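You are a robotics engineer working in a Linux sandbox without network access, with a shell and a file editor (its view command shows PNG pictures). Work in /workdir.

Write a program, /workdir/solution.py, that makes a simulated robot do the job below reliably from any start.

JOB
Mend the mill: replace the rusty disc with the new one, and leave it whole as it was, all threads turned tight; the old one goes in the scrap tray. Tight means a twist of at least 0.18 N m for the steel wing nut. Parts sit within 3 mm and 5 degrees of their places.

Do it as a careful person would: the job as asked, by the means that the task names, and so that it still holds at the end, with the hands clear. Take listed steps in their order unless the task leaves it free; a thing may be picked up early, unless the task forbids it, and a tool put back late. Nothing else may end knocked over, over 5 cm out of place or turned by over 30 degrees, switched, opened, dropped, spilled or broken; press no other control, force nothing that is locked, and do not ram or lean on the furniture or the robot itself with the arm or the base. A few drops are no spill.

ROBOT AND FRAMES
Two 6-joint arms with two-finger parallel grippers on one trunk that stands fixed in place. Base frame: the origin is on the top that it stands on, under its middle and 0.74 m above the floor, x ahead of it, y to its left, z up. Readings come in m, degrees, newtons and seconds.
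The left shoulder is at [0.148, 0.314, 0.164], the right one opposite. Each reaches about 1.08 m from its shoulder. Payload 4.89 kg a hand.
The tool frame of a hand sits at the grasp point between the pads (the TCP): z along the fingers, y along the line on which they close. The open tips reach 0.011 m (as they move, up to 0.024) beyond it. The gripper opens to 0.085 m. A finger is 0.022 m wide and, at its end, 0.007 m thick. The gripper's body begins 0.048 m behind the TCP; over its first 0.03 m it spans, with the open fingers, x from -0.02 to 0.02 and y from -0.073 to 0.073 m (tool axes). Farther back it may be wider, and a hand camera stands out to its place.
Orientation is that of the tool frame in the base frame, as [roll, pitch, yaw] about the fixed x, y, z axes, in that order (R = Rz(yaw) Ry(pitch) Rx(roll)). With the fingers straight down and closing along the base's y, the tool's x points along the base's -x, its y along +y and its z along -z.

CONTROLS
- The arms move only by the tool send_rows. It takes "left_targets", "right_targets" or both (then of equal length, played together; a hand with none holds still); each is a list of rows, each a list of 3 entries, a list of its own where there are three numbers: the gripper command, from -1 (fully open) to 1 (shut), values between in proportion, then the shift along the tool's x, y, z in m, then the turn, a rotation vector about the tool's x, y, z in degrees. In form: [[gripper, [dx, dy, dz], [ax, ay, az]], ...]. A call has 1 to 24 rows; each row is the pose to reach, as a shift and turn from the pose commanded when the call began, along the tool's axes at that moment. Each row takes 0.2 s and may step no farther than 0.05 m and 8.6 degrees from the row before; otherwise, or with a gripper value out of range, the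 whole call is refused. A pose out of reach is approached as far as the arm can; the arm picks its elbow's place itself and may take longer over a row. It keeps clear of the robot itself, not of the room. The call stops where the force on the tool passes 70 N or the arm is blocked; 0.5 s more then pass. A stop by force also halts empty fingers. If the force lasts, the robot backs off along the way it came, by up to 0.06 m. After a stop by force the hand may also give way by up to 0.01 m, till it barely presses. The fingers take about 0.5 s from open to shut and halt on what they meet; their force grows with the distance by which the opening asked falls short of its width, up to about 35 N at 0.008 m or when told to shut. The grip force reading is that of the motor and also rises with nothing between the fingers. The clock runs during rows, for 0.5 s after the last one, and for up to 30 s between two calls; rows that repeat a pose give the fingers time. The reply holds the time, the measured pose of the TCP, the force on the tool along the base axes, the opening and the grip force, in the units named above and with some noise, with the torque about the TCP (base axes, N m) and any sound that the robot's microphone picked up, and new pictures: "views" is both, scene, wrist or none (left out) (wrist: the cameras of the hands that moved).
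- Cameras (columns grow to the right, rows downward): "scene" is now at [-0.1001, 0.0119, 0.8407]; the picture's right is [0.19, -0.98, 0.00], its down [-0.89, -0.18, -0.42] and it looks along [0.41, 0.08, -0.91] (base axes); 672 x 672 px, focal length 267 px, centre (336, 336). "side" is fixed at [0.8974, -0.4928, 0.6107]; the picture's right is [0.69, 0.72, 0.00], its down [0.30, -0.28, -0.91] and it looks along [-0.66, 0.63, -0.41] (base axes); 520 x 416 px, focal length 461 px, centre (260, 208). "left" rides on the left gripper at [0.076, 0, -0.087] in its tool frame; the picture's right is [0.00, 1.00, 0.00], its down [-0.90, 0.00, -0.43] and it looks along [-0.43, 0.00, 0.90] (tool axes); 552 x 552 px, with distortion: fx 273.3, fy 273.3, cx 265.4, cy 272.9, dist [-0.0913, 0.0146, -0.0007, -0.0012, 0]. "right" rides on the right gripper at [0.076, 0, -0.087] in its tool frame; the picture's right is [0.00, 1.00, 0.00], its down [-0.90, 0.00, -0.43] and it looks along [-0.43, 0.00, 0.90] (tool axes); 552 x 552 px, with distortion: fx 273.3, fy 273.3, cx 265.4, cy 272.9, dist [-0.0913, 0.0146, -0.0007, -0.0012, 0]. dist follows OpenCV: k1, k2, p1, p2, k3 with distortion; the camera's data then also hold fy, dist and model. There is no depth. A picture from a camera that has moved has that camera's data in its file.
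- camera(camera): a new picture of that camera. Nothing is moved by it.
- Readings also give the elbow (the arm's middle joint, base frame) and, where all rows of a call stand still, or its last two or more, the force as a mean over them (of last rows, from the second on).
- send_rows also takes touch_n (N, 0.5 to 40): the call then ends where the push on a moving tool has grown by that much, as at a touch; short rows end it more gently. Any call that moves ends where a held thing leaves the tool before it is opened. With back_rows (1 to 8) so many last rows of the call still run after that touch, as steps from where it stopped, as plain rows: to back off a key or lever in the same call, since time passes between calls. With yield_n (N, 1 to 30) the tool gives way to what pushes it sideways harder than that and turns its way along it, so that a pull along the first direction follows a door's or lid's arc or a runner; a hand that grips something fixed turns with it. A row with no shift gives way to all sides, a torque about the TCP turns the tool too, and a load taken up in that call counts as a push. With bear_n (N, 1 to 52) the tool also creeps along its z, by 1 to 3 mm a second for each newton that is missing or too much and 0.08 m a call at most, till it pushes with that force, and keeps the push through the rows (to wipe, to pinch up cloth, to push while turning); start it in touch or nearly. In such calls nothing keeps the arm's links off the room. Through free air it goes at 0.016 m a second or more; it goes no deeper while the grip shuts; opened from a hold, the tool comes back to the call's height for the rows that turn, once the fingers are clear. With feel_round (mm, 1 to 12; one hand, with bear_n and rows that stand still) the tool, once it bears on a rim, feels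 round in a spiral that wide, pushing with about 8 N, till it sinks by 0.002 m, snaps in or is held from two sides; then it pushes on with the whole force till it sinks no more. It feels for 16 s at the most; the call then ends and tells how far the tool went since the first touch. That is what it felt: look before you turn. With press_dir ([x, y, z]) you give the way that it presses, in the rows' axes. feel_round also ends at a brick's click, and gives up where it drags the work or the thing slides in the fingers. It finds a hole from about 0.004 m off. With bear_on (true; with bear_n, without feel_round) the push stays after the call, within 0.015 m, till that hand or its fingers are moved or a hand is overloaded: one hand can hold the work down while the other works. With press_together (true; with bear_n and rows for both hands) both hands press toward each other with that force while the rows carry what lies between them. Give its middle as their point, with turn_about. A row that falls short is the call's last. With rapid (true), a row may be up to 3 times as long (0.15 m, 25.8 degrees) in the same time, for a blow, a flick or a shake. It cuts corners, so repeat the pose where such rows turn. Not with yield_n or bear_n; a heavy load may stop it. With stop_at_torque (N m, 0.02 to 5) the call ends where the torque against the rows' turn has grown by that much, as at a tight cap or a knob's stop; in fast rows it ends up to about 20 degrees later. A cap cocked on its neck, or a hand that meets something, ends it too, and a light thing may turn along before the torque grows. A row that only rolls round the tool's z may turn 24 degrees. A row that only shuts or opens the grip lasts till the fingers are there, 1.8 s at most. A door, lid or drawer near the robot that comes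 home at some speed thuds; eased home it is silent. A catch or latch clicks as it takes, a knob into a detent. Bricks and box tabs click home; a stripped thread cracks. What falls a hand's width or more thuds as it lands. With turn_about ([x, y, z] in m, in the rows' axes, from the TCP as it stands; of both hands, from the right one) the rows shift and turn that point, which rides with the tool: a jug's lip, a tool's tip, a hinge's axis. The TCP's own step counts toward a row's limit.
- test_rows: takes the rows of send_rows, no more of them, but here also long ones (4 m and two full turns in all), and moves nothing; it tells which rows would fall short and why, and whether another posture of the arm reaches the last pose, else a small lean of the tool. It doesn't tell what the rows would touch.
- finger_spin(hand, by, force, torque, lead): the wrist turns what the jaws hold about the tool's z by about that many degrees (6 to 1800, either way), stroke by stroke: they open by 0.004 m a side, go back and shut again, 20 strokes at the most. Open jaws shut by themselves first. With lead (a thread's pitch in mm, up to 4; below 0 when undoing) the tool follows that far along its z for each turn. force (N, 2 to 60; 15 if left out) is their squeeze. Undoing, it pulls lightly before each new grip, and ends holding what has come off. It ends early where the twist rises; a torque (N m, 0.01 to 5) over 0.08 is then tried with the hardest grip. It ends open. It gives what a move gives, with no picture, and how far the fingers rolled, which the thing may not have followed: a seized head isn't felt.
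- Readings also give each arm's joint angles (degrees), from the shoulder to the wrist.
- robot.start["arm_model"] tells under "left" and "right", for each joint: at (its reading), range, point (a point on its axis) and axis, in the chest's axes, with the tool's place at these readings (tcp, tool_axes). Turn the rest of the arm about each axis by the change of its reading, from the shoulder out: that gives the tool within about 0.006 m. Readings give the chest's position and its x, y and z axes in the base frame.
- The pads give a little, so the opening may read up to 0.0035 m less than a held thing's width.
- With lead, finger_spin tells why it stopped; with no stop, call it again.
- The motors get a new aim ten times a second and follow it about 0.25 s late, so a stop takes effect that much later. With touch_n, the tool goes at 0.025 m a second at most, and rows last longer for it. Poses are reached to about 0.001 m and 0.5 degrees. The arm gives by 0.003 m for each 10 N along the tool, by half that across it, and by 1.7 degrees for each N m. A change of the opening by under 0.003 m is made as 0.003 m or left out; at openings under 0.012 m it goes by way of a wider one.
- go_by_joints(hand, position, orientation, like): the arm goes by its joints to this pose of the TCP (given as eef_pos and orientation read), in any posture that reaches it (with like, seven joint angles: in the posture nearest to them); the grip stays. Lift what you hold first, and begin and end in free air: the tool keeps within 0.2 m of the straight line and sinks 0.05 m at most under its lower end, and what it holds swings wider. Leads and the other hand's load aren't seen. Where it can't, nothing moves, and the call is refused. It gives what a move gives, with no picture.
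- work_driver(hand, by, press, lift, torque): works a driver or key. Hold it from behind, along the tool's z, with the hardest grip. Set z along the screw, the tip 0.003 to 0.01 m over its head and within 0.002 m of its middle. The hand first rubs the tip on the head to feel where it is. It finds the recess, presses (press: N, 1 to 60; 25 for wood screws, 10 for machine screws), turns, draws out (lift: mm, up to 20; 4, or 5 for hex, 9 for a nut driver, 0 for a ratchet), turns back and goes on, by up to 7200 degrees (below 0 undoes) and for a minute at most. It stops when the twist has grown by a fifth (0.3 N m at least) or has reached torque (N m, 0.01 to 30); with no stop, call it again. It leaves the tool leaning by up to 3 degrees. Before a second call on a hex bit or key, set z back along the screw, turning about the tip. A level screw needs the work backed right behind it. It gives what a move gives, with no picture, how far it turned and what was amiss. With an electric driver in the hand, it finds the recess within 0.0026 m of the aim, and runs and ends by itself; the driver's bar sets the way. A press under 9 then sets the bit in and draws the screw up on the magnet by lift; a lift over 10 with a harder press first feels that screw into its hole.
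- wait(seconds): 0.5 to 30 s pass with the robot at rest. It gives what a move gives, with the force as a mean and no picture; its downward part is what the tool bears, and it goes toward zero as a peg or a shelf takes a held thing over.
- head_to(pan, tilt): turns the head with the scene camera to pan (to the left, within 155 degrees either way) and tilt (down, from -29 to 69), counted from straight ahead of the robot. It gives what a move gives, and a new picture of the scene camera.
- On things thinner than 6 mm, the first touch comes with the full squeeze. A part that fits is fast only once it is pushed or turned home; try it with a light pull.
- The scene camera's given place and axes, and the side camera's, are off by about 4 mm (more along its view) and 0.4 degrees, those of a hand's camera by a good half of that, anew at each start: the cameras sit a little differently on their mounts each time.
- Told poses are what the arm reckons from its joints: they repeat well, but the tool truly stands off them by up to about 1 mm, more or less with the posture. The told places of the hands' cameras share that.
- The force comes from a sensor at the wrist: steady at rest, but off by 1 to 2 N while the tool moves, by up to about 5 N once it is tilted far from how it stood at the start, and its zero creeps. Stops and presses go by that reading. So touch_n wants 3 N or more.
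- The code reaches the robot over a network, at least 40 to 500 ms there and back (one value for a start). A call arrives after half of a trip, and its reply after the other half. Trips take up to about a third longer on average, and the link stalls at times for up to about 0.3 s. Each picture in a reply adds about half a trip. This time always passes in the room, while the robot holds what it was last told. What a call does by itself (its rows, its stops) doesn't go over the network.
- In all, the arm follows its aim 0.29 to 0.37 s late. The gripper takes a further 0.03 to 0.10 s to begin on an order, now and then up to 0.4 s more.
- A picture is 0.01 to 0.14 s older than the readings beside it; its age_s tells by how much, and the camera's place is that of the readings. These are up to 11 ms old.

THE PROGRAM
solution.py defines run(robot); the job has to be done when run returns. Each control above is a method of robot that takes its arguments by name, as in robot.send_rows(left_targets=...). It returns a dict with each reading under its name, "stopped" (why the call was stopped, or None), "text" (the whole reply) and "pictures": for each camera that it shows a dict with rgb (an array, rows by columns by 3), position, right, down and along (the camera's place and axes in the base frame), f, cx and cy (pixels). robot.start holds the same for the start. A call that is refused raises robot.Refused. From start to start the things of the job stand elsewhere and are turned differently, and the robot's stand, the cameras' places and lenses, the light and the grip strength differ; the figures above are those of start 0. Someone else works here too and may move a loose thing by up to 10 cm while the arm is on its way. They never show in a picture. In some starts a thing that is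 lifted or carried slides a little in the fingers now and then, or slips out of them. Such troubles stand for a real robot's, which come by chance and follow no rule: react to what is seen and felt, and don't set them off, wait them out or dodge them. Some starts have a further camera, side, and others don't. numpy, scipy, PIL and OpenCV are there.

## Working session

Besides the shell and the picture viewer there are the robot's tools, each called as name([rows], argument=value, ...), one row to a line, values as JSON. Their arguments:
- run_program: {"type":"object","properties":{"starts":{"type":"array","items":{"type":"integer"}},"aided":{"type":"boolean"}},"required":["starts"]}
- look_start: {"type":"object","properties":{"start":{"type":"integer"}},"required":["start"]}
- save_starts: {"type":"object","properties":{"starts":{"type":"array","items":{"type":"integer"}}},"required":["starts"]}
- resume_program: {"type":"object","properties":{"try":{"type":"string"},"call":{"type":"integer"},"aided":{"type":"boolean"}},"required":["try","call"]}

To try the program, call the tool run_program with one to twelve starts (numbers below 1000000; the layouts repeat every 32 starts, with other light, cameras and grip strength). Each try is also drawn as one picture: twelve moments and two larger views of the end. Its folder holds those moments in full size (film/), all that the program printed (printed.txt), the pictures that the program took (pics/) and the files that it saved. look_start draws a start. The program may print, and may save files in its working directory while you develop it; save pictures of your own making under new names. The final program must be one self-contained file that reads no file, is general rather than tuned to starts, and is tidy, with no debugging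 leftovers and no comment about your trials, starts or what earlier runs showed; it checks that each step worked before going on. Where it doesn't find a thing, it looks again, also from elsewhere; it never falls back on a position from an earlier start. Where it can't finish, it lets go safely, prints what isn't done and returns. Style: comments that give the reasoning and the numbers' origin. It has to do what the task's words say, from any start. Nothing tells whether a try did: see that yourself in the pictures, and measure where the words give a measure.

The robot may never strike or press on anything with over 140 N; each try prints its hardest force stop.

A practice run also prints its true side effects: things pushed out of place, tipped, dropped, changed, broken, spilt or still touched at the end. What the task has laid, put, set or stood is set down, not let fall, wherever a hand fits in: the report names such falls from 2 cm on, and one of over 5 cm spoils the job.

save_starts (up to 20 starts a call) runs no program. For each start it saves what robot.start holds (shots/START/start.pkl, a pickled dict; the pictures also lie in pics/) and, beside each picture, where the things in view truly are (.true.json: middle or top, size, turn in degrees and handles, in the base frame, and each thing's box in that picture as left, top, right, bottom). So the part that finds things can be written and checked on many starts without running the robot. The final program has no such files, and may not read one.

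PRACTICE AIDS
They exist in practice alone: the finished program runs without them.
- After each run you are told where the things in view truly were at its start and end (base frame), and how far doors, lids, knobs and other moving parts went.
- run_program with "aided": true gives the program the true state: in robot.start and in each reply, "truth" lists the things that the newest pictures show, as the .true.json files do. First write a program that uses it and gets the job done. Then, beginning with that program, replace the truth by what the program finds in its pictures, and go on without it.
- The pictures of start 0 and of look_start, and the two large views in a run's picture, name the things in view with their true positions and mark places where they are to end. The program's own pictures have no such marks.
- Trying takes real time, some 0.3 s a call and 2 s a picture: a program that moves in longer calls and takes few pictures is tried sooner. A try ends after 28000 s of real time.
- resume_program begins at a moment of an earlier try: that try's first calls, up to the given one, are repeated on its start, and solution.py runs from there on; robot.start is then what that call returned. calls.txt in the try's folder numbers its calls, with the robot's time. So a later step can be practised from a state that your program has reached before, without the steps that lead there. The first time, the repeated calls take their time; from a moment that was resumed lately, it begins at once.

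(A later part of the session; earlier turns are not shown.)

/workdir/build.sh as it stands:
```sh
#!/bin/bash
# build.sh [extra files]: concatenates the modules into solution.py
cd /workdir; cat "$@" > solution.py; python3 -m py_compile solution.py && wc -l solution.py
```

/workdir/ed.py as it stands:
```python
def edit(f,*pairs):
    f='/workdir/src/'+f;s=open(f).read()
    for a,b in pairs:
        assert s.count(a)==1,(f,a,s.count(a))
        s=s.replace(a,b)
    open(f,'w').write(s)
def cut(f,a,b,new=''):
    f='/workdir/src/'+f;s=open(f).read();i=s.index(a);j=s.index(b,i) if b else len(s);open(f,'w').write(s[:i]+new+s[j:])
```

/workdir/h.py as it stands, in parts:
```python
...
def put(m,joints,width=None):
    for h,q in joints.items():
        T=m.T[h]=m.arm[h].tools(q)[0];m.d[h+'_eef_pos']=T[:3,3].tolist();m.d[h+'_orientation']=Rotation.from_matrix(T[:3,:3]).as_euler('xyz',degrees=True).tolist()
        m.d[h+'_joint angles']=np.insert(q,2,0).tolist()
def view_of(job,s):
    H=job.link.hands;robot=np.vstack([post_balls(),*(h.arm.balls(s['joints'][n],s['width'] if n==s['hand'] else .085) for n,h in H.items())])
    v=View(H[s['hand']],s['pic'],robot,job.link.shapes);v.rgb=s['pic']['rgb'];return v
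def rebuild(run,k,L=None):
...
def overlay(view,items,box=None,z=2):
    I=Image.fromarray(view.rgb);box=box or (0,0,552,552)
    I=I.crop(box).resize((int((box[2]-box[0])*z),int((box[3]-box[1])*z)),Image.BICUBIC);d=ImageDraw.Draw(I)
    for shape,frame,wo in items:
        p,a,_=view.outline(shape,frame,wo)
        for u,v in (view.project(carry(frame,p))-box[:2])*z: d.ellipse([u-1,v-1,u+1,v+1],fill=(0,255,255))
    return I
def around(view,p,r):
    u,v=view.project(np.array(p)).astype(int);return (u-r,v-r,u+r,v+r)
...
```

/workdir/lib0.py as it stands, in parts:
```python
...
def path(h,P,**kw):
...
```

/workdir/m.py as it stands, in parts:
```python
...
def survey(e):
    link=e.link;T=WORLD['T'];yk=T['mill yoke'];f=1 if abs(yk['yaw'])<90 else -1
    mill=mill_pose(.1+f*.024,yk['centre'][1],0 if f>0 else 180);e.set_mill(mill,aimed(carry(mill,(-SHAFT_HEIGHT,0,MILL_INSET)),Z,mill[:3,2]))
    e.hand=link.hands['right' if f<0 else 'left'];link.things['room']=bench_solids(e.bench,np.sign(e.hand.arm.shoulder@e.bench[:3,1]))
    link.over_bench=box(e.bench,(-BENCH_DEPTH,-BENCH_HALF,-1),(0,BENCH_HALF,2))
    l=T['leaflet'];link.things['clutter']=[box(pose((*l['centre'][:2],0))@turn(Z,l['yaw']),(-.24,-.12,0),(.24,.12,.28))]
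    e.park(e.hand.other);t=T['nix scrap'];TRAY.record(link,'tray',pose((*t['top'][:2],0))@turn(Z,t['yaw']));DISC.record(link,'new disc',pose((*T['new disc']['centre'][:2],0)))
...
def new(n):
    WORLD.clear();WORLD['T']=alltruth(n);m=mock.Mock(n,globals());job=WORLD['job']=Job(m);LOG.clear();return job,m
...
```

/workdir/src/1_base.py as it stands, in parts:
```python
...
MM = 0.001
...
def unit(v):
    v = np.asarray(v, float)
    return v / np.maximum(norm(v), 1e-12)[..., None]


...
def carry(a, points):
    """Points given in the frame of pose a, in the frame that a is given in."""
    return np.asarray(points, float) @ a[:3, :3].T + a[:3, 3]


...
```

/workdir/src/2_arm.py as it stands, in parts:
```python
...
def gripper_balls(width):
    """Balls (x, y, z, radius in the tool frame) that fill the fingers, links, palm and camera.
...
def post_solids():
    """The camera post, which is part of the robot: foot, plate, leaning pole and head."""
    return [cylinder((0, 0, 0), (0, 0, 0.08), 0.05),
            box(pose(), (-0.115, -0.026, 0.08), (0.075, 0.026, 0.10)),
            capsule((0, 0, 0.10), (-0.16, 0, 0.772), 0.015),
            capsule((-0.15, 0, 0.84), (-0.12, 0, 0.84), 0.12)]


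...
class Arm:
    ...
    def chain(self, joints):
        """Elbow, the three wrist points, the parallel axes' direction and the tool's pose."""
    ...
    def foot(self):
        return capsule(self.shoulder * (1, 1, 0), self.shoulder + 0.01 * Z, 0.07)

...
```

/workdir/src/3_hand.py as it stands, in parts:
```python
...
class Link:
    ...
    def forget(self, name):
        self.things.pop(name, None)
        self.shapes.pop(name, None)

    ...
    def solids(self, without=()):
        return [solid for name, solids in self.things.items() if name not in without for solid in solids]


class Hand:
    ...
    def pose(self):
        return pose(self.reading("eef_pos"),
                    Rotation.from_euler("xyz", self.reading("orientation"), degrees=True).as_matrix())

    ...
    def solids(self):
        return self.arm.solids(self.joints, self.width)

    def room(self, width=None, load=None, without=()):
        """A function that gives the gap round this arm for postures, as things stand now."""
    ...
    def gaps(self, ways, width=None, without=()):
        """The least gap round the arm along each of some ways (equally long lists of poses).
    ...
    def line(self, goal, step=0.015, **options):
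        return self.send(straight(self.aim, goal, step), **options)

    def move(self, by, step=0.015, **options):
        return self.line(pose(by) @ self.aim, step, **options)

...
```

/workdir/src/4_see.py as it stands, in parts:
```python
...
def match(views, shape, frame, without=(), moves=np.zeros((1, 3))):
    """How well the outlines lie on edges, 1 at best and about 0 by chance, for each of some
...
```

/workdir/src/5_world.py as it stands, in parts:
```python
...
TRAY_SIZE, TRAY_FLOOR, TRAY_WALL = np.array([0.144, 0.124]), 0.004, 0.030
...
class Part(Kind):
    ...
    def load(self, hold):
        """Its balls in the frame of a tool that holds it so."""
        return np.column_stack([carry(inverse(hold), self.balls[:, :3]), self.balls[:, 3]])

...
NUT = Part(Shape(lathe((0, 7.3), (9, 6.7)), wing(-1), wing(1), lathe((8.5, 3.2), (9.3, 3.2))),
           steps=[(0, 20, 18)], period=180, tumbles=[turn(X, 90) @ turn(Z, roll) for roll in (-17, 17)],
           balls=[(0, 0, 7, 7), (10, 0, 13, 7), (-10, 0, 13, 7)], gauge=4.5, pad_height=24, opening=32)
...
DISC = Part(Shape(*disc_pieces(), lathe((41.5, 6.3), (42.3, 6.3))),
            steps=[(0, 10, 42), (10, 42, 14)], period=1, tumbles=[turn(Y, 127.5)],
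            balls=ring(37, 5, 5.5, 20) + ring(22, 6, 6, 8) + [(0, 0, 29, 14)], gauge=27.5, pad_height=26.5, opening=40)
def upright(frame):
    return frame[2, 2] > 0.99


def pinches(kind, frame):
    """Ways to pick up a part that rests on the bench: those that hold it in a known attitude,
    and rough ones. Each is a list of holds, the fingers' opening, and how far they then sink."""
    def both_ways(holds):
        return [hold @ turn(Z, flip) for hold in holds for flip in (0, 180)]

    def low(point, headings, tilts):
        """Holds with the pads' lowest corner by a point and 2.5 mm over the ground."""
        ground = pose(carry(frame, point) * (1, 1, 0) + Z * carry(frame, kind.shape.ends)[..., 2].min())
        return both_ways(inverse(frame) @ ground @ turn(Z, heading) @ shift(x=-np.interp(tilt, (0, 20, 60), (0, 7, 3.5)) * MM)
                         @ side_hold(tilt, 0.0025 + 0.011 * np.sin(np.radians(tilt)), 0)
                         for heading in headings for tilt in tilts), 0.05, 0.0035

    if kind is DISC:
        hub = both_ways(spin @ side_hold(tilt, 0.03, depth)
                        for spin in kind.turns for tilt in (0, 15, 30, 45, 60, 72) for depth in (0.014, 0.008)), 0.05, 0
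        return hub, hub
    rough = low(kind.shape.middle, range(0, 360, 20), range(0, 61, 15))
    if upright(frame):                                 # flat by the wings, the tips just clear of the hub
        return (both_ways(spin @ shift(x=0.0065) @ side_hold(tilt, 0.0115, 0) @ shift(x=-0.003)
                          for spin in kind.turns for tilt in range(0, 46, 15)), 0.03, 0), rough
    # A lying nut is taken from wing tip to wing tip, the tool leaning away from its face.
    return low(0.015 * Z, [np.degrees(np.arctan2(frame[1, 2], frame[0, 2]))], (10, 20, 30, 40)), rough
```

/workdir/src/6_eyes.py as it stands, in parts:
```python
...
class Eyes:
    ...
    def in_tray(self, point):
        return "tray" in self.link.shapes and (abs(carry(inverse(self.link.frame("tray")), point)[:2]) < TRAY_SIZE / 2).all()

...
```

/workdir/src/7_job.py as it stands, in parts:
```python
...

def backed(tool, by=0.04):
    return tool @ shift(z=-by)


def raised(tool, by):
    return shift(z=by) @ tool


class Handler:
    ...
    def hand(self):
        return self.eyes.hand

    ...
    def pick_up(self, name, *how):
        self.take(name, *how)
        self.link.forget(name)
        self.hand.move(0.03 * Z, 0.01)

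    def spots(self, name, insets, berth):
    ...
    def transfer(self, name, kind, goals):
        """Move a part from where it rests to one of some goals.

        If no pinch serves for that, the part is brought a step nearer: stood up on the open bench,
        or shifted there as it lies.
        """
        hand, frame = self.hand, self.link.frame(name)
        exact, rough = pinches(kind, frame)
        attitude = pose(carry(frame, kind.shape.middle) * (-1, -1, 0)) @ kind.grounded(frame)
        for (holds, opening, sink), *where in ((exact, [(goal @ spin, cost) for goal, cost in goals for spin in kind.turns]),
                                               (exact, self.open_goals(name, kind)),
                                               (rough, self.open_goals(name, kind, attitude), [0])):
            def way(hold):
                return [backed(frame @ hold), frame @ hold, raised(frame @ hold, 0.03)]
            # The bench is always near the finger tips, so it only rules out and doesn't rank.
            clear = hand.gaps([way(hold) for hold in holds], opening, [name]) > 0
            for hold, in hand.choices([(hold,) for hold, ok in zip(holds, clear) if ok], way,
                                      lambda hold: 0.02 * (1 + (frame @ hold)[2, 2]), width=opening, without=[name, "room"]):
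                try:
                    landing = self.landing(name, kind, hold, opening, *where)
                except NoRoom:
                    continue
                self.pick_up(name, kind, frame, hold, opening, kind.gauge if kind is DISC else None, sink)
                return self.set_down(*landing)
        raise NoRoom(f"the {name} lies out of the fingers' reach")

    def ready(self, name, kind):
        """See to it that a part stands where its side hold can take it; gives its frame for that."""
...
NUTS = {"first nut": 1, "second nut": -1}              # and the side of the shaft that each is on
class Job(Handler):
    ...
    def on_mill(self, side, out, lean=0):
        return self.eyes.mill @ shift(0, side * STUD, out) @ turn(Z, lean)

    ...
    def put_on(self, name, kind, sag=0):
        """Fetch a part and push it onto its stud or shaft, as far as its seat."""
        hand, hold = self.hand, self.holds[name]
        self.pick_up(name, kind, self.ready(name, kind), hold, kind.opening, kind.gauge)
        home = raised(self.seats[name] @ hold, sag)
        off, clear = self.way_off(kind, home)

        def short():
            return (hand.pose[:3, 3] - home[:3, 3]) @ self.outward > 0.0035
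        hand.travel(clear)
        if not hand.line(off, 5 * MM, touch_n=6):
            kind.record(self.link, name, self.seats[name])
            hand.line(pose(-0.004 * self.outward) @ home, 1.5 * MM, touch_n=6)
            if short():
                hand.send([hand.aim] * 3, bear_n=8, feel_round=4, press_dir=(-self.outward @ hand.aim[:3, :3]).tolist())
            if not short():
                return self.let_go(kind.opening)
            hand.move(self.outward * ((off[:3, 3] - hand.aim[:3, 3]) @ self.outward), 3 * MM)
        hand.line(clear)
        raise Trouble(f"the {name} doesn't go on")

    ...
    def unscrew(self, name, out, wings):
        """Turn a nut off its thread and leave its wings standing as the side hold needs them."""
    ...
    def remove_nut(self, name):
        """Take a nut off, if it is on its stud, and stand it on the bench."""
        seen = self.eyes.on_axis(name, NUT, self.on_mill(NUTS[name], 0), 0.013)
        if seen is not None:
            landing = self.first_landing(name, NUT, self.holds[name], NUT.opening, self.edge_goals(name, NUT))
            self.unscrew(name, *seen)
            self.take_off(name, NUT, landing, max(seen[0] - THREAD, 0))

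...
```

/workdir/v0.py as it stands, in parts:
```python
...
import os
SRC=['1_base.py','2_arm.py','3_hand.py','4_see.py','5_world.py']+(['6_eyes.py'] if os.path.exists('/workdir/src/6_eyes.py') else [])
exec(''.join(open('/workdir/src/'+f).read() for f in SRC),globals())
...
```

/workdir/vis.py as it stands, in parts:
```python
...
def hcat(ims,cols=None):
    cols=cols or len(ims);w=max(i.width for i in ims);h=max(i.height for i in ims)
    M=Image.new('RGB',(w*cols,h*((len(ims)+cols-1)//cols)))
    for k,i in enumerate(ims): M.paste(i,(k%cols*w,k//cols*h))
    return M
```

View /workdir/runs/033_start13/film.png

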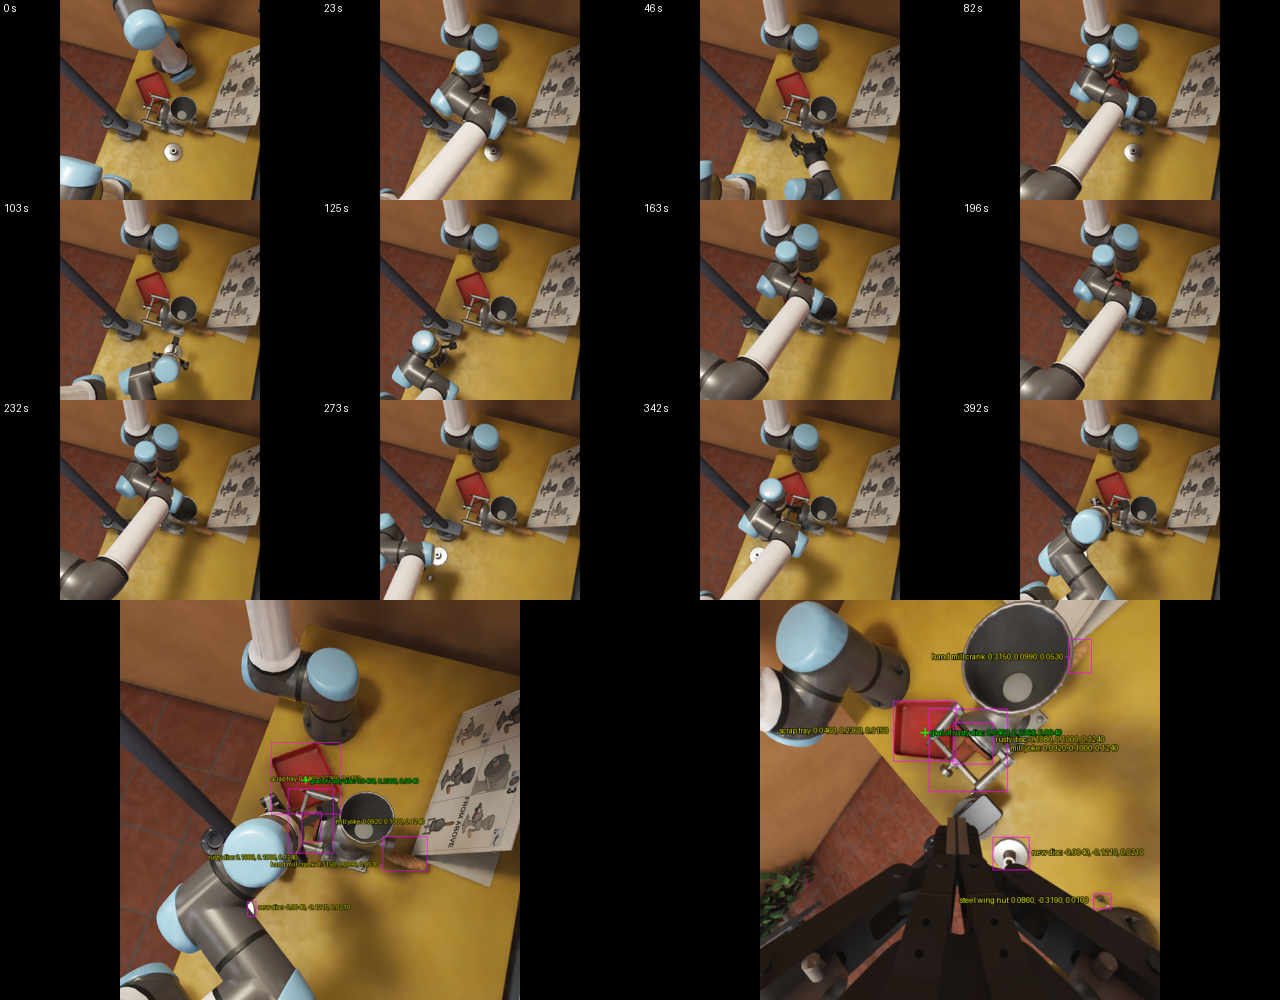

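```bash
cd /workdir && ls runs | tr '\n' ' '; echo; grep -H -A2 "left the tool" runs/02[5-9]*/log.txt runs/03*/log.txt | cut -c1-330 | head -70; cat m.py; cat mock.py
```

```text
002_start1 005_start7 006_start0 007_start0 008_start0 009_start0 009_start32 009_start64 010_start0 010_start32 010_start7 011_start0 011_start32 012_start7 012_start9 013_start0 014_start0 015_start0 016_start0 017_start0 018_start0 019_start0 020_start0 021_start0 022_start7 023_start7 024_start0 024_start1 024_start11 024_start13 024_start17 024_start19 024_start2 024_start26 024_start3 024_start5 024_start7 024_start8 025_start26 025_start7 026_start26 026_start7 027_start0 027_start1 027_start11 027_start13 027_start17 027_start19 027_start2 027_start20 027_start3 027_start4 027_start5 027_start8 028_start3 029_start0 029_start1 029_start11 029_start13 029_start17 029_start19 029_start2 029_start20 029_start3 029_start4 029_start5 029_start8 030_start0 030_start1 030_start11 030_start13 030_start17 030_start19 030_start2 030_start3 030_start4 030_start8 031_start13 032_start13 033_start13 
runs/029_start8/log.txt:    #76 161.8 row 9 (right hand): the held thing left the tool ['heard: thud'] [  -5.1 -140.4  140.8] [1.5, 0.2, 0.6] 0.0
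runs/029_start8/log.txt-      held 161.8 steel [ 45.6 -42.4  42.7] at [  -5.1 -140.4  140.8] tilt 90 w 0.0
runs/029_start8/log.txt-FAIL undo 1 Dropped('a part slipped out of the fingers') Traceback (most recent call last):
--
runs/030_start1/log.txt:    #172 370.2 row 6 (right hand): the held thing left the tool  [   8.7 -156.4  114.5] [2.4, 1.3, -0.7] 0.0
runs/030_start1/log.txt-      held 370.2 new d [69.8 41.  49.1] at [   8.7 -156.4  114.5] tilt 0 w 0.0
runs/030_start1/log.txt-FAIL fit disc Dropped('a part slipped out of the fingers') Traceback (most recent call last):
--
runs/030_start11/log.txt:    #76 146.7 row 9 (right hand): the held thing left the tool ['heard: thud'] [   9.4 -200.7  149.9] [1.4, -0.5, 1.2] 0.0
runs/030_start11/log.txt-      held 146.7 new d [ 10.9 152.2  13.8] at [   9.4 -200.7  149.9] tilt 0 w 0.0
runs/030_start11/log.txt-FAIL undo 1 Dropped('a part slipped out of the fingers') Traceback (most recent call last):
--
runs/030_start17/log.txt:    #117 272.2 row 5 (right hand): the held thing left the tool  [ -31.7 -308.3   41.8] [1.3, 6.3, -0.7] 0.0
runs/030_start17/log.txt-      held 272.2 steel [29.   0.1 14.7] at [ -31.7 -308.3   41.8] tilt 0 w 0.0
runs/030_start17/log.txt-FAIL undo -1 Dropped('a part slipped out of the fingers') Traceback (most recent call last):
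--
runs/030_start3/log.txt:    #88 170.4 row 15 (right hand): the held thing left the tool ['heard: thud'] [  70.5 -131.6  280.5] [-1.4, -0.8, 2.4] 0.0
runs/030_start3/log.txt-      held 170.4 steel [-168.7 -136.6   80.9] at [  70.5 -131.6  280.5] tilt 90 w 0.0
runs/030_start3/log.txt-FAIL undo 1 Dropped('a part slipped out of the fingers') Traceback (most recent call last):
--
runs/033_start13/log.txt:    #186 367.4 stopped in row 15: the held thing left the tool ['heard: thud'] [  59.1 -213.2  182.6] [0.5, 1.1, 0.4] 0.0
runs/033_start13/log.txt-FAIL Trouble('a part slipped out of the fingers') #186 367.4 send < travel < set_down < take_off < remove_nut < undo_nut < logged N[-4,-121,21]/0 y[92,100,124]/90 n[86,-319,10]/0 n[-5,-221,10]/0 R[108,100,124]/90
runs/033_start13/log.txt-   spot ['second nut'] -> (0.179,<[  86.  -318.7    0. ] up1.00 y108>) #190 371.6 cpu1
# kinematic rehearsal of the whole job with perfect eyes
from h import *
import mock
def alltruth(n):
    T={}
    for k in (n+32*k for k in range(6)): T={**mock.truths(k),**T}
    if n%32==0: T['leaflet']={'centre':[-.204,-.198,0],'yaw':90}
    T.setdefault('leaflet',{'centre':[.4,.25,0],'yaw':90});T.setdefault('nix scrap',{'top':[.08,.22,0],'yaw':90})
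    return T
LOG=[];WORLD={};LOOK=[True]
def survey(e):
    link=e.link;T=WORLD['T'];yk=T['mill yoke'];f=1 if abs(yk['yaw'])<90 else -1
    mill=mill_pose(.1+f*.024,yk['centre'][1],0 if f>0 else 180);e.set_mill(mill,aimed(carry(mill,(-SHAFT_HEIGHT,0,MILL_INSET)),Z,mill[:3,2]))
    e.hand=link.hands['right' if f<0 else 'left'];link.things['room']=bench_solids(e.bench,np.sign(e.hand.arm.shoulder@e.bench[:3,1]))
    link.over_bench=box(e.bench,(-BENCH_DEPTH,-BENCH_HALF,-1),(0,BENCH_HALF,2))
    l=T['leaflet'];link.things['clutter']=[box(pose((*l['centre'][:2],0))@turn(Z,l['yaw']),(-.24,-.12,0),(.24,.12,.28))]
    e.park(e.hand.other);t=T['nix scrap'];TRAY.record(link,'tray',pose((*t['top'][:2],0))@turn(Z,t['yaw']));DISC.record(link,'new disc',pose((*T['new disc']['centre'][:2],0)))
def find(e,name,kind):
    f=e.link.frame(name)
    if LOOK[0]: e.look(carry(f,kind.shape.middle),.18+kind.radius,without=[name])
    return f
def on_axis(e,name,kind,home,far):
    if name not in e.link.shapes or not mounted(e.link.frame(name)): return None
    v=[]
    for k in range(2*LOOK[0]): v.append(e.look(carry(home,kind.shape.middle),.16+kind.radius,v,[name]))
    return 0,0
Eyes.survey,Eyes.find,Eyes.on_axis=survey,find,on_axis
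Eyes.shoot=lambda e,h:types.SimpleNamespace(told=h.pose@CAMERA)
Handler.clasp=lambda s,n,g:s.hand.grip(g or .036)
_send=Hand.send
def send(s,poses,**o):
    fr=sys._getframe(2).f_code.co_name;up=sys._getframe(1).f_code.co_name
    if o.get('touch_n')==3.5: _send(s,poses[:8]);return True
    if o.get('touch_n')==16 and abs(WORLD['job'].slide)>.01: _send(s,straight(s.aim,pose(WORLD['job'].outward*.008)@poses[-1],.01));return True
    if up=='tighten':
        WORLD['n']=WORLD.get('n',0)+1;_send(s,poses);return WORLD['n']%25==0
    return _send(s,poses)
Hand.send=send;Job.press_wing=lambda *a:True;Hand.force=lambda s,g:0
_best=Hand.best
def best(s,options,way,cost,purpose,**w):
    o=_best(s,options,way,cost,purpose,**w)
    if purpose!='look' and 'park' not in purpose:
        LOG.append(purpose.split()[0]+':'+','.join(str(int(x if abs(x)>=1 else x*1e3)) if np.ndim(x)==0 else '(%.2f %.2f)'%tuple(x[:2,3]) for x in o[:2+('set' not in purpose)])+'|%.0f'%(s.gaps([way(*o)],**w)[0]*1e3))
    return o
Hand.best=best
def new(n):
    WORLD.clear();WORLD['T']=alltruth(n);m=mock.Mock(n,globals());job=WORLD['job']=Job(m);LOG.clear();return job,m
if __name__=='__main__':
  for n in map(int,sys.argv[1:]):
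    job,m=new(n);t=time.time()
    for what,step in job.steps():
        try: step()
        except Trouble as e: LOG.append(f'\n   FAIL {what}: {e}');break
    else: job.stand_clear()
    print(n,WORLD['T']['mill yoke']['centre'][1],'t',int(m.t),'cpu',int(time.time()-t),' '.join(LOG),flush=True)
"""Kinematic stand-in for the robot, for checking plans offline."""
import pickle,glob,json,numpy as np
from scipy.spatial.transform import Rotation as Rot
def truths(s):
    th={}
    for f in sorted(glob.glob(f'/workdir/shots/{s}/pics/*.true.json')):
        for t in json.load(open(f))['things']:
            if 'nut' not in t['name']: th[t['name']]=t
    return th
class Mock:
    class Refused(Exception): pass
    def __init__(s,n,ns):
        s.start=pickle.load(open(f'/workdir/shots/{n}/start.pkl','rb'));s.d=dict(s.start);s.ns=ns;s.t=0;s.calls=0
        s.arm={h:ns['Arm'](s.start,h) for h in('left','right')}
        s.T={h:ns['pose'](s.d[h+'_eef_pos'],Rot.from_euler('xyz',s.d[h+'_orientation'],degrees=True).as_matrix()) for h in s.arm}
    def send_rows(s,**k):
        s.d=dict(s.d);s.calls+=1
        for h in s.arm:
            rows=k.get(h+'_targets')
            if not rows: continue
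            assert len(rows)<=24
            T0=s.T[h];prev=T0
            for g,p,r in rows:
                T=T0@s.ns['pose'](p,Rot.from_rotvec(np.radians(r)).as_matrix());D=np.linalg.inv(prev)@T
                if np.linalg.norm(D[:3,3])>.05 or np.linalg.norm(s.ns['twist'](D))>8.6: raise s.Refused('step')
                prev=T
            s.T[h]=T;s.t+=.2*len(rows)+.9
            lim=s.arm[h].limits.copy();s.arm[h].limits=lim+[-4,4];q=s.arm[h].solve(T)[0];s.arm[h].limits=lim
            s.d[h+'_eef_pos']=T[:3,3].tolist();s.d[h+'_orientation']=Rot.from_matrix(T[:3,:3]).as_euler('xyz',degrees=True).tolist()
            s.d[h+'_joint angles']=np.insert(q,2,0).tolist();s.d[h+'_width']=(1-g)*.0425
        s.d['time_s']=round(s.t,1);s.d['stopped']=None;s.d['text']='';return s.d
    def test_rows(s,**k): return {'text':''}
    def camera(s,**k): return s.d
if __name__=='__main__':
    import sys,time
    ns={};exec(open('/workdir/solution.py').read(),ns)
    for n in sys.argv[1:]:
        t=time.time();m=Mock(int(n),ns);ns['run'](m);print('start',n,'robot s',m.t,'calls',m.calls,'cpu',round(time.time()-t,1))
```

```bash
cd /workdir
cat > rmap.py <<'E'
# where can a fallen part be pinched? letters: E exact by worker, R rough by worker, h by helper only, . none, # occupied
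from m import *
n=int(sys.argv[1]);what=sys.argv[2];job,m=new(n);LOOK[0]=False;job.eyes.survey();link=job.link;W=job.hand;H=W.other;e=job.eyes
link.forget('new disc');kind=NUT if what[0]=='n' else DISC
rng=np.random.default_rng(0)
def parked(hand,p):
    Q=np.array([[s,l,30,120,125,90] for s in range(-180,181,15) for l in (0,-15)],float)
    ok=hand.arm.room(Q,gripper_balls(.085),post_solids(),link.solids())>.01;Q=Q[ok]
    return Q[np.argmin(hand.arm.chain(Q)[1]@unit(p-hand.arm.shoulder))]
qH=H.joints
def can(hand,frame,group):
    holds,opening,sink=group
    return (hand.gaps([[backed(frame@h),frame@h,backed(raised(frame@h,.008))] for h in holds],opening,['x'])>.001).sum()
sg=np.sign(W.arm.shoulder[1]);xs=np.arange(0.01,.32,.02)
ys=np.arange(-.52,.30,.02)*-sg
rests=[r for r in kind.rests if upright(r)==(what[1]=='s')]
for d in xs[::-1]:
    row=''
    for y in ys:
        p=carry(e.bench,(-d,0,0));p[1]=y
        sol=link.solids(without=['room'])+post_solids()+[W.arm.foot()]
        if min(s(p+.008*Z) for s in sol)<kind.radius*.6 or link.over_bench(p)>0: row+='#';continue
        frame=pose(p+Z*TRAY_FLOOR*e.in_tray(p))@rests[rng.integers(len(rests))];ex,ro=pinches(kind,frame)
        put(m,{H.name:qH});link.latest=m.d
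        if can(W,frame,ex)>1: row+='E';continue
        if can(W,frame,ro)>1: row+='R';continue
        put(m,{W.name:parked(W,p)});link.latest=m.d
        row+='h' if can(H,frame,ro)>1 or can(H,frame,ex)>1 else '.'
    print('%.2f'%p[0],row,flush=True)
print('y from',ys[0],'to',ys[-1])
E
(python3 rmap.py 13 ns > /tmp/a1 2>&1 &  python3 rmap.py 13 nl > /tmp/a2 2>&1; wait; python3 rmap.py 2 ns > /tmp/a3 2>&1 &  python3 rmap.py 2 nl > /tmp/a4 2>&1; wait); paste /tmp/a1 /tmp/a2; paste /tmp/a3 /tmp/a4
```

```text
0.22 #.hhEERRREREREEEEEEEEEEEEEEE#######.RERhR	0.22 #.hhRRRRRERERREREEEEEEEEEERE#######.RRRhR
0.20 #.hhREEEEEREEEEEEEEEEEEEEEEE#######.EERRR	0.20 #.hhRRRRRRRRREREEEEEEEEEEEER#######.RRRRR
0.18 #..hhEEEERRRREEEEEEEEEEEEEEE#######REhhRR	0.18 #..hhhRRRERRRRREEEEEEEERERRR#######RRhhRE
0.16 #..hhhhRRRREEEEEEEEEEEEEEEER#######R.#..R	0.16 #..hhhhRRRERRERRREEEEEEEERRR#######R.#..R
0.14 #...###hhREEREEEEEEEEEEEEEER..###...###.R	0.14 #...###hhRRRRREERRRRREEERRER..###...###.R
0.12 #..#####hhEEREEEEEEEEEEEEEEEE...h..##R##.	0.12 #..#####hhEERREEEERREEERRRRRR......##R##.
0.10 #.#######.REREEEEEEEEEEERRRRR......##.R##	0.10 #.#######.RRRREEREEEEEERRRRRR......##.R##
0.08 #.#######.REEREEEEEEEEEERERR..Eh..##EEEE#	0.08 #.#######.REERREERRREEERERRR..R...##RRRR#
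0.06 ##########hERRREEEEEEEEER###...RR##.EERRh	0.06 ##########hREERREEEREERRR###...RR##.EERRh
0.04 #.#######hREREREEEEEEEEh#####.ER.##.REEEh	0.04 #.#######hRRERREREEERERh#####.EE.##.RRRR.
0.02 #.#######hREEREEEEEEEERh#####.RRhh##RREE.	0.02 #.#######hRRRERERREERRRh#####.RRhh##RRRR.
-0.00 #..#####hREEEEEEEEEEEER#######RREhh###EE#	-0.00 #..#####hRRERERRRERRRRR#######RERhh###..#
-0.02 #......hEERERREEEEEEEERR#####EEEEREh#####	-0.02 #......hRRRRRREREEEEEERR#####RRREERh#####
-0.04 #....REERREREEEREEEEEEER#####RERREEEER##R	-0.04 #....RRRRRRREERRRREEERRR#####RRRRRRRRE##R
-0.06 #..RRERREEEEEEEEEEEEEERRR...ERRRREEEEEE#R	-0.06 #..RRRREERRREREEREEEEERRR...hRRRERERRRR#R
-0.08 #..RREREREREEEEEEEEEEEERRR.hRRREEREEEEEEE	-0.08 #..ERRRRRRRREERRREEREEEERR.hRRERREERRRERE
y from -0.52 to 0.2800000000000007	y from -0.52 to 0.2800000000000007
0.22 ERREEEEEEERERREERR#######.##.h.####.ERRRE	0.22 RERRRRRRERERRERREE#######.##.h.####.REERR
0.20 EEEEEEEREERREEEERh#######.##.hhE.R#.RERRE	0.20 RRREERRRRRRRRRRERh#######.##.hhR.R#.RRERE
0.18 RERRREERRRRRERRREh#######.##hRERh##.RRRRR	0.18 ERRRRRERERRRRRRRRh#######.##hRRRh##.RRRRR
0.16 RRER...REERRRERREh#######.##ERRR.##.ERRER	0.16 RRRR...RRRRRRRRRRh#######.##hRRR.##.ERRRR
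0.14 ER..###..ERRRRRREhh.###...#..hhE.##.REERE	0.14 RE..###..RRRRRRRRhh.###...#..hhR.##.RERRR
0.12 R..#####..RRRRRRRRhh......######h##EEEEEE	0.12 R..#####..RRRRRRRRhh......######h##REERRR
0.10 E.#######..RRRRRRERRRE.....########EEREER	0.10 R.#######..RRRRRRRRRER.....########EREERE
0.08 R.#######..RRRRRRERERRh........EEREEEEEEE	0.08 R.#######..RRRRRRRRRRRh.........hRRREREER
0.06 .#########ERRREERRRRRRE..###..REEEEEEEEEE	0.06 .#########.RRRERRRRRRRh..###..REEEREEEEEE
0.04 E.#######.RREEEEERREREh.#####.RREEEEEEEEE	0.04 R.#######.RREERRRRERRRh.#####.RRERRRREERR
0.02 E.#######.RERRRERRRRERh.#####.RREEEEEEEEE	0.02 R.#######.RRRERRRRRRRRh.#####.RRRRRREEERE
-0.00 ER.#####.RREREEEEEERERR#######EEEEEEEEEEE	-0.00 ER.#####.RERERERERRRERR#######EEREEEEEREE
-0.02 RER....hRREEEEEEREEEERER#####EEREEEEEEEEE	-0.02 ERR....hRRRRRRREREEEERRR#####REEEREREEEEE
-0.04 EEERRRERRERERREREEEEEERR#####REEEEEEEEEEE	-0.04 RERRRRRRRREERERREEREREER#####RRRREEEEEEER
-0.06 RERREEERRREEEEEEEEEEEERRR....REEEEEEEEEEE	-0.06 RRRRERERRREREEEERRREERRRR....ERRERERRERER
-0.08 RRERRRREERREEEEEEEEEEEEERR..RREREEREEEEEE	-0.08 RRRRRRRRRRRRRRERREEEEEERRR..RRRRRRREEEERE
y from -0.52 to 0.2800000000000007	y from -0.52 to 0.2800000000000007
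```

```bash
cd /workdir && cat > /tmp/o.py <<'E'
import sys;sys.path.insert(0,'/workdir')
from h import *
L=sh2.load('033_start13');print([(s['k'],s['tag']) for s in L if 'axis' in s['tag']])
ims=[]
for s in L:
    if 'axis' not in s['tag']: continue
    job,_=rebuild('033_start13',s['k'],L);v=view_of(job,s);name=s['tag'].split(' ',1)[1]
    out,ang=(.006,10) if s['call'] in range(114,122) else (0,0)
    f=job.on_mill(NUTS[name],out,ang);bx=around(v,carry(f,NUT.shape.middle),45)
    ims+=[overlay(v,[],bx,3.3),overlay(v,[(NUT.shape,f,[name])],bx,3.3)]
    print(s['k'],match([v],NUT.shape,f,[name],np.arange(-2,3)[:,None]*MM*job.outward))
vis.hcat(ims,4).save('/tmp/s.png')
E
python3 /tmp/o.py
```

```text
[(13, 'on_axis first nut'), (14, 'on_axis first nut'), (15, 'on_axis first nut'), (16, 'on_axis first nut'), (18, 'on_axis second nut'), (19, 'on_axis second nut')]
13 [0.46 0.52 0.64 0.62 0.48]
14 [0.26 0.24 0.21 0.22 0.16]
15 [0.37 0.45 0.44 0.24 0.08]
16 [0.27 0.44 0.47 0.24 0.05]
18 [0.39 0.58 0.68 0.51 0.3 ]
19 [0.31 0.37 0.34 0.3  0.27]
```

View /tmp/s.png

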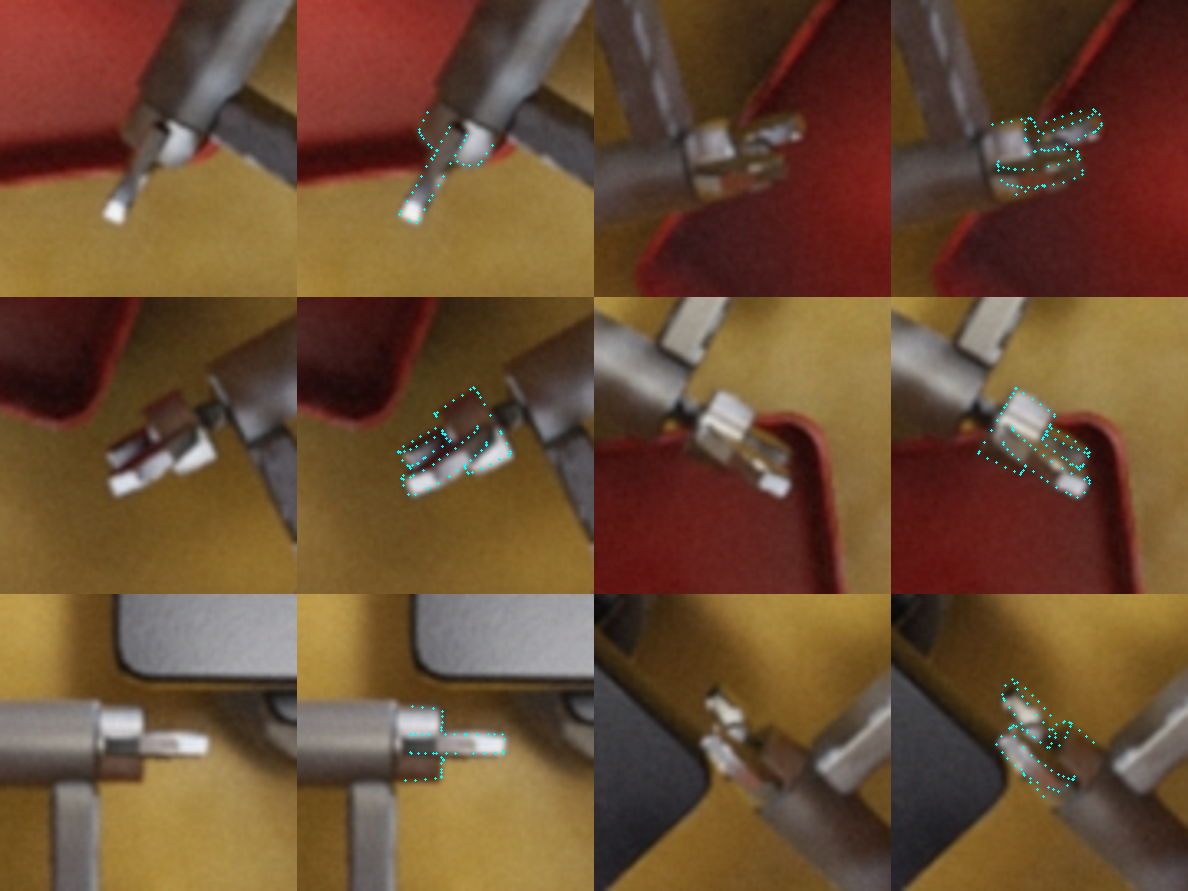

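```bash
cd /workdir && cat > /tmp/e.py <<'E'
import sys;sys.path.insert(0,'/workdir')
from ed import *
edit('7_job.py',
('''            self.unscrew(name, *seen)
''','''            self.unscrew(name, max(seen[0] - 0.002, 0), seen[1])       # spare turns do no harm
'''),
('''        self.hand.move(0.03 * Z, 0.01)
''','''        self.hand.move(LIFT * Z, 0.005)
'''),
('''                return [backed(frame @ hold), frame @ hold, raised(frame @ hold, 0.03)]
''','''                return [backed(frame @ hold), frame @ hold, backed(raised(frame @ hold, LIFT))]
'''),
('''kind.gauge if kind is DISC else None, sink)
''','''kind.gauge if kind is DISC else None, sink)
                hand.line(backed(hand.aim))
'''),
('''        self.pick_up(name, kind, self.ready(name, kind), hold, kind.opening, kind.gauge)
''','''        self.pick_up(name, kind, self.ready(name, kind), hold, kind.opening, kind.gauge)
        hand.move((0.03 - LIFT) * Z)
'''),
('''def backed(tool, by=0.04):''','''LIFT = 0.01                   # a part is raised this far before it is drawn away


def backed(tool, by=0.04):'''))
edit('5_world.py',('range(0, 360, 20), range(0, 61, 15))','range(0, 360, 20), (0, 15, 30, 45, 60, 70))'))
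E
python3 /tmp/e.py && ./build.sh src/*.py x_log.py && python3 m.py 13
```

```text
1851 solution.py
13 0.1 t 594 cpu 16 handle:75,10,17|15 handle:83,25,7|5 handle:72,16,13|5 set:(-0.00 -0.12),0|16 set:(-0.00 -0.22),0|12 turn:0|7 set:(-0.02 -0.28),0|12 turn:-5|2 slide:-1,85,-15|7 set:(0.05 0.24),20|10 slide:-1,85,-15|7 turn:15|7 turn:5|7
```

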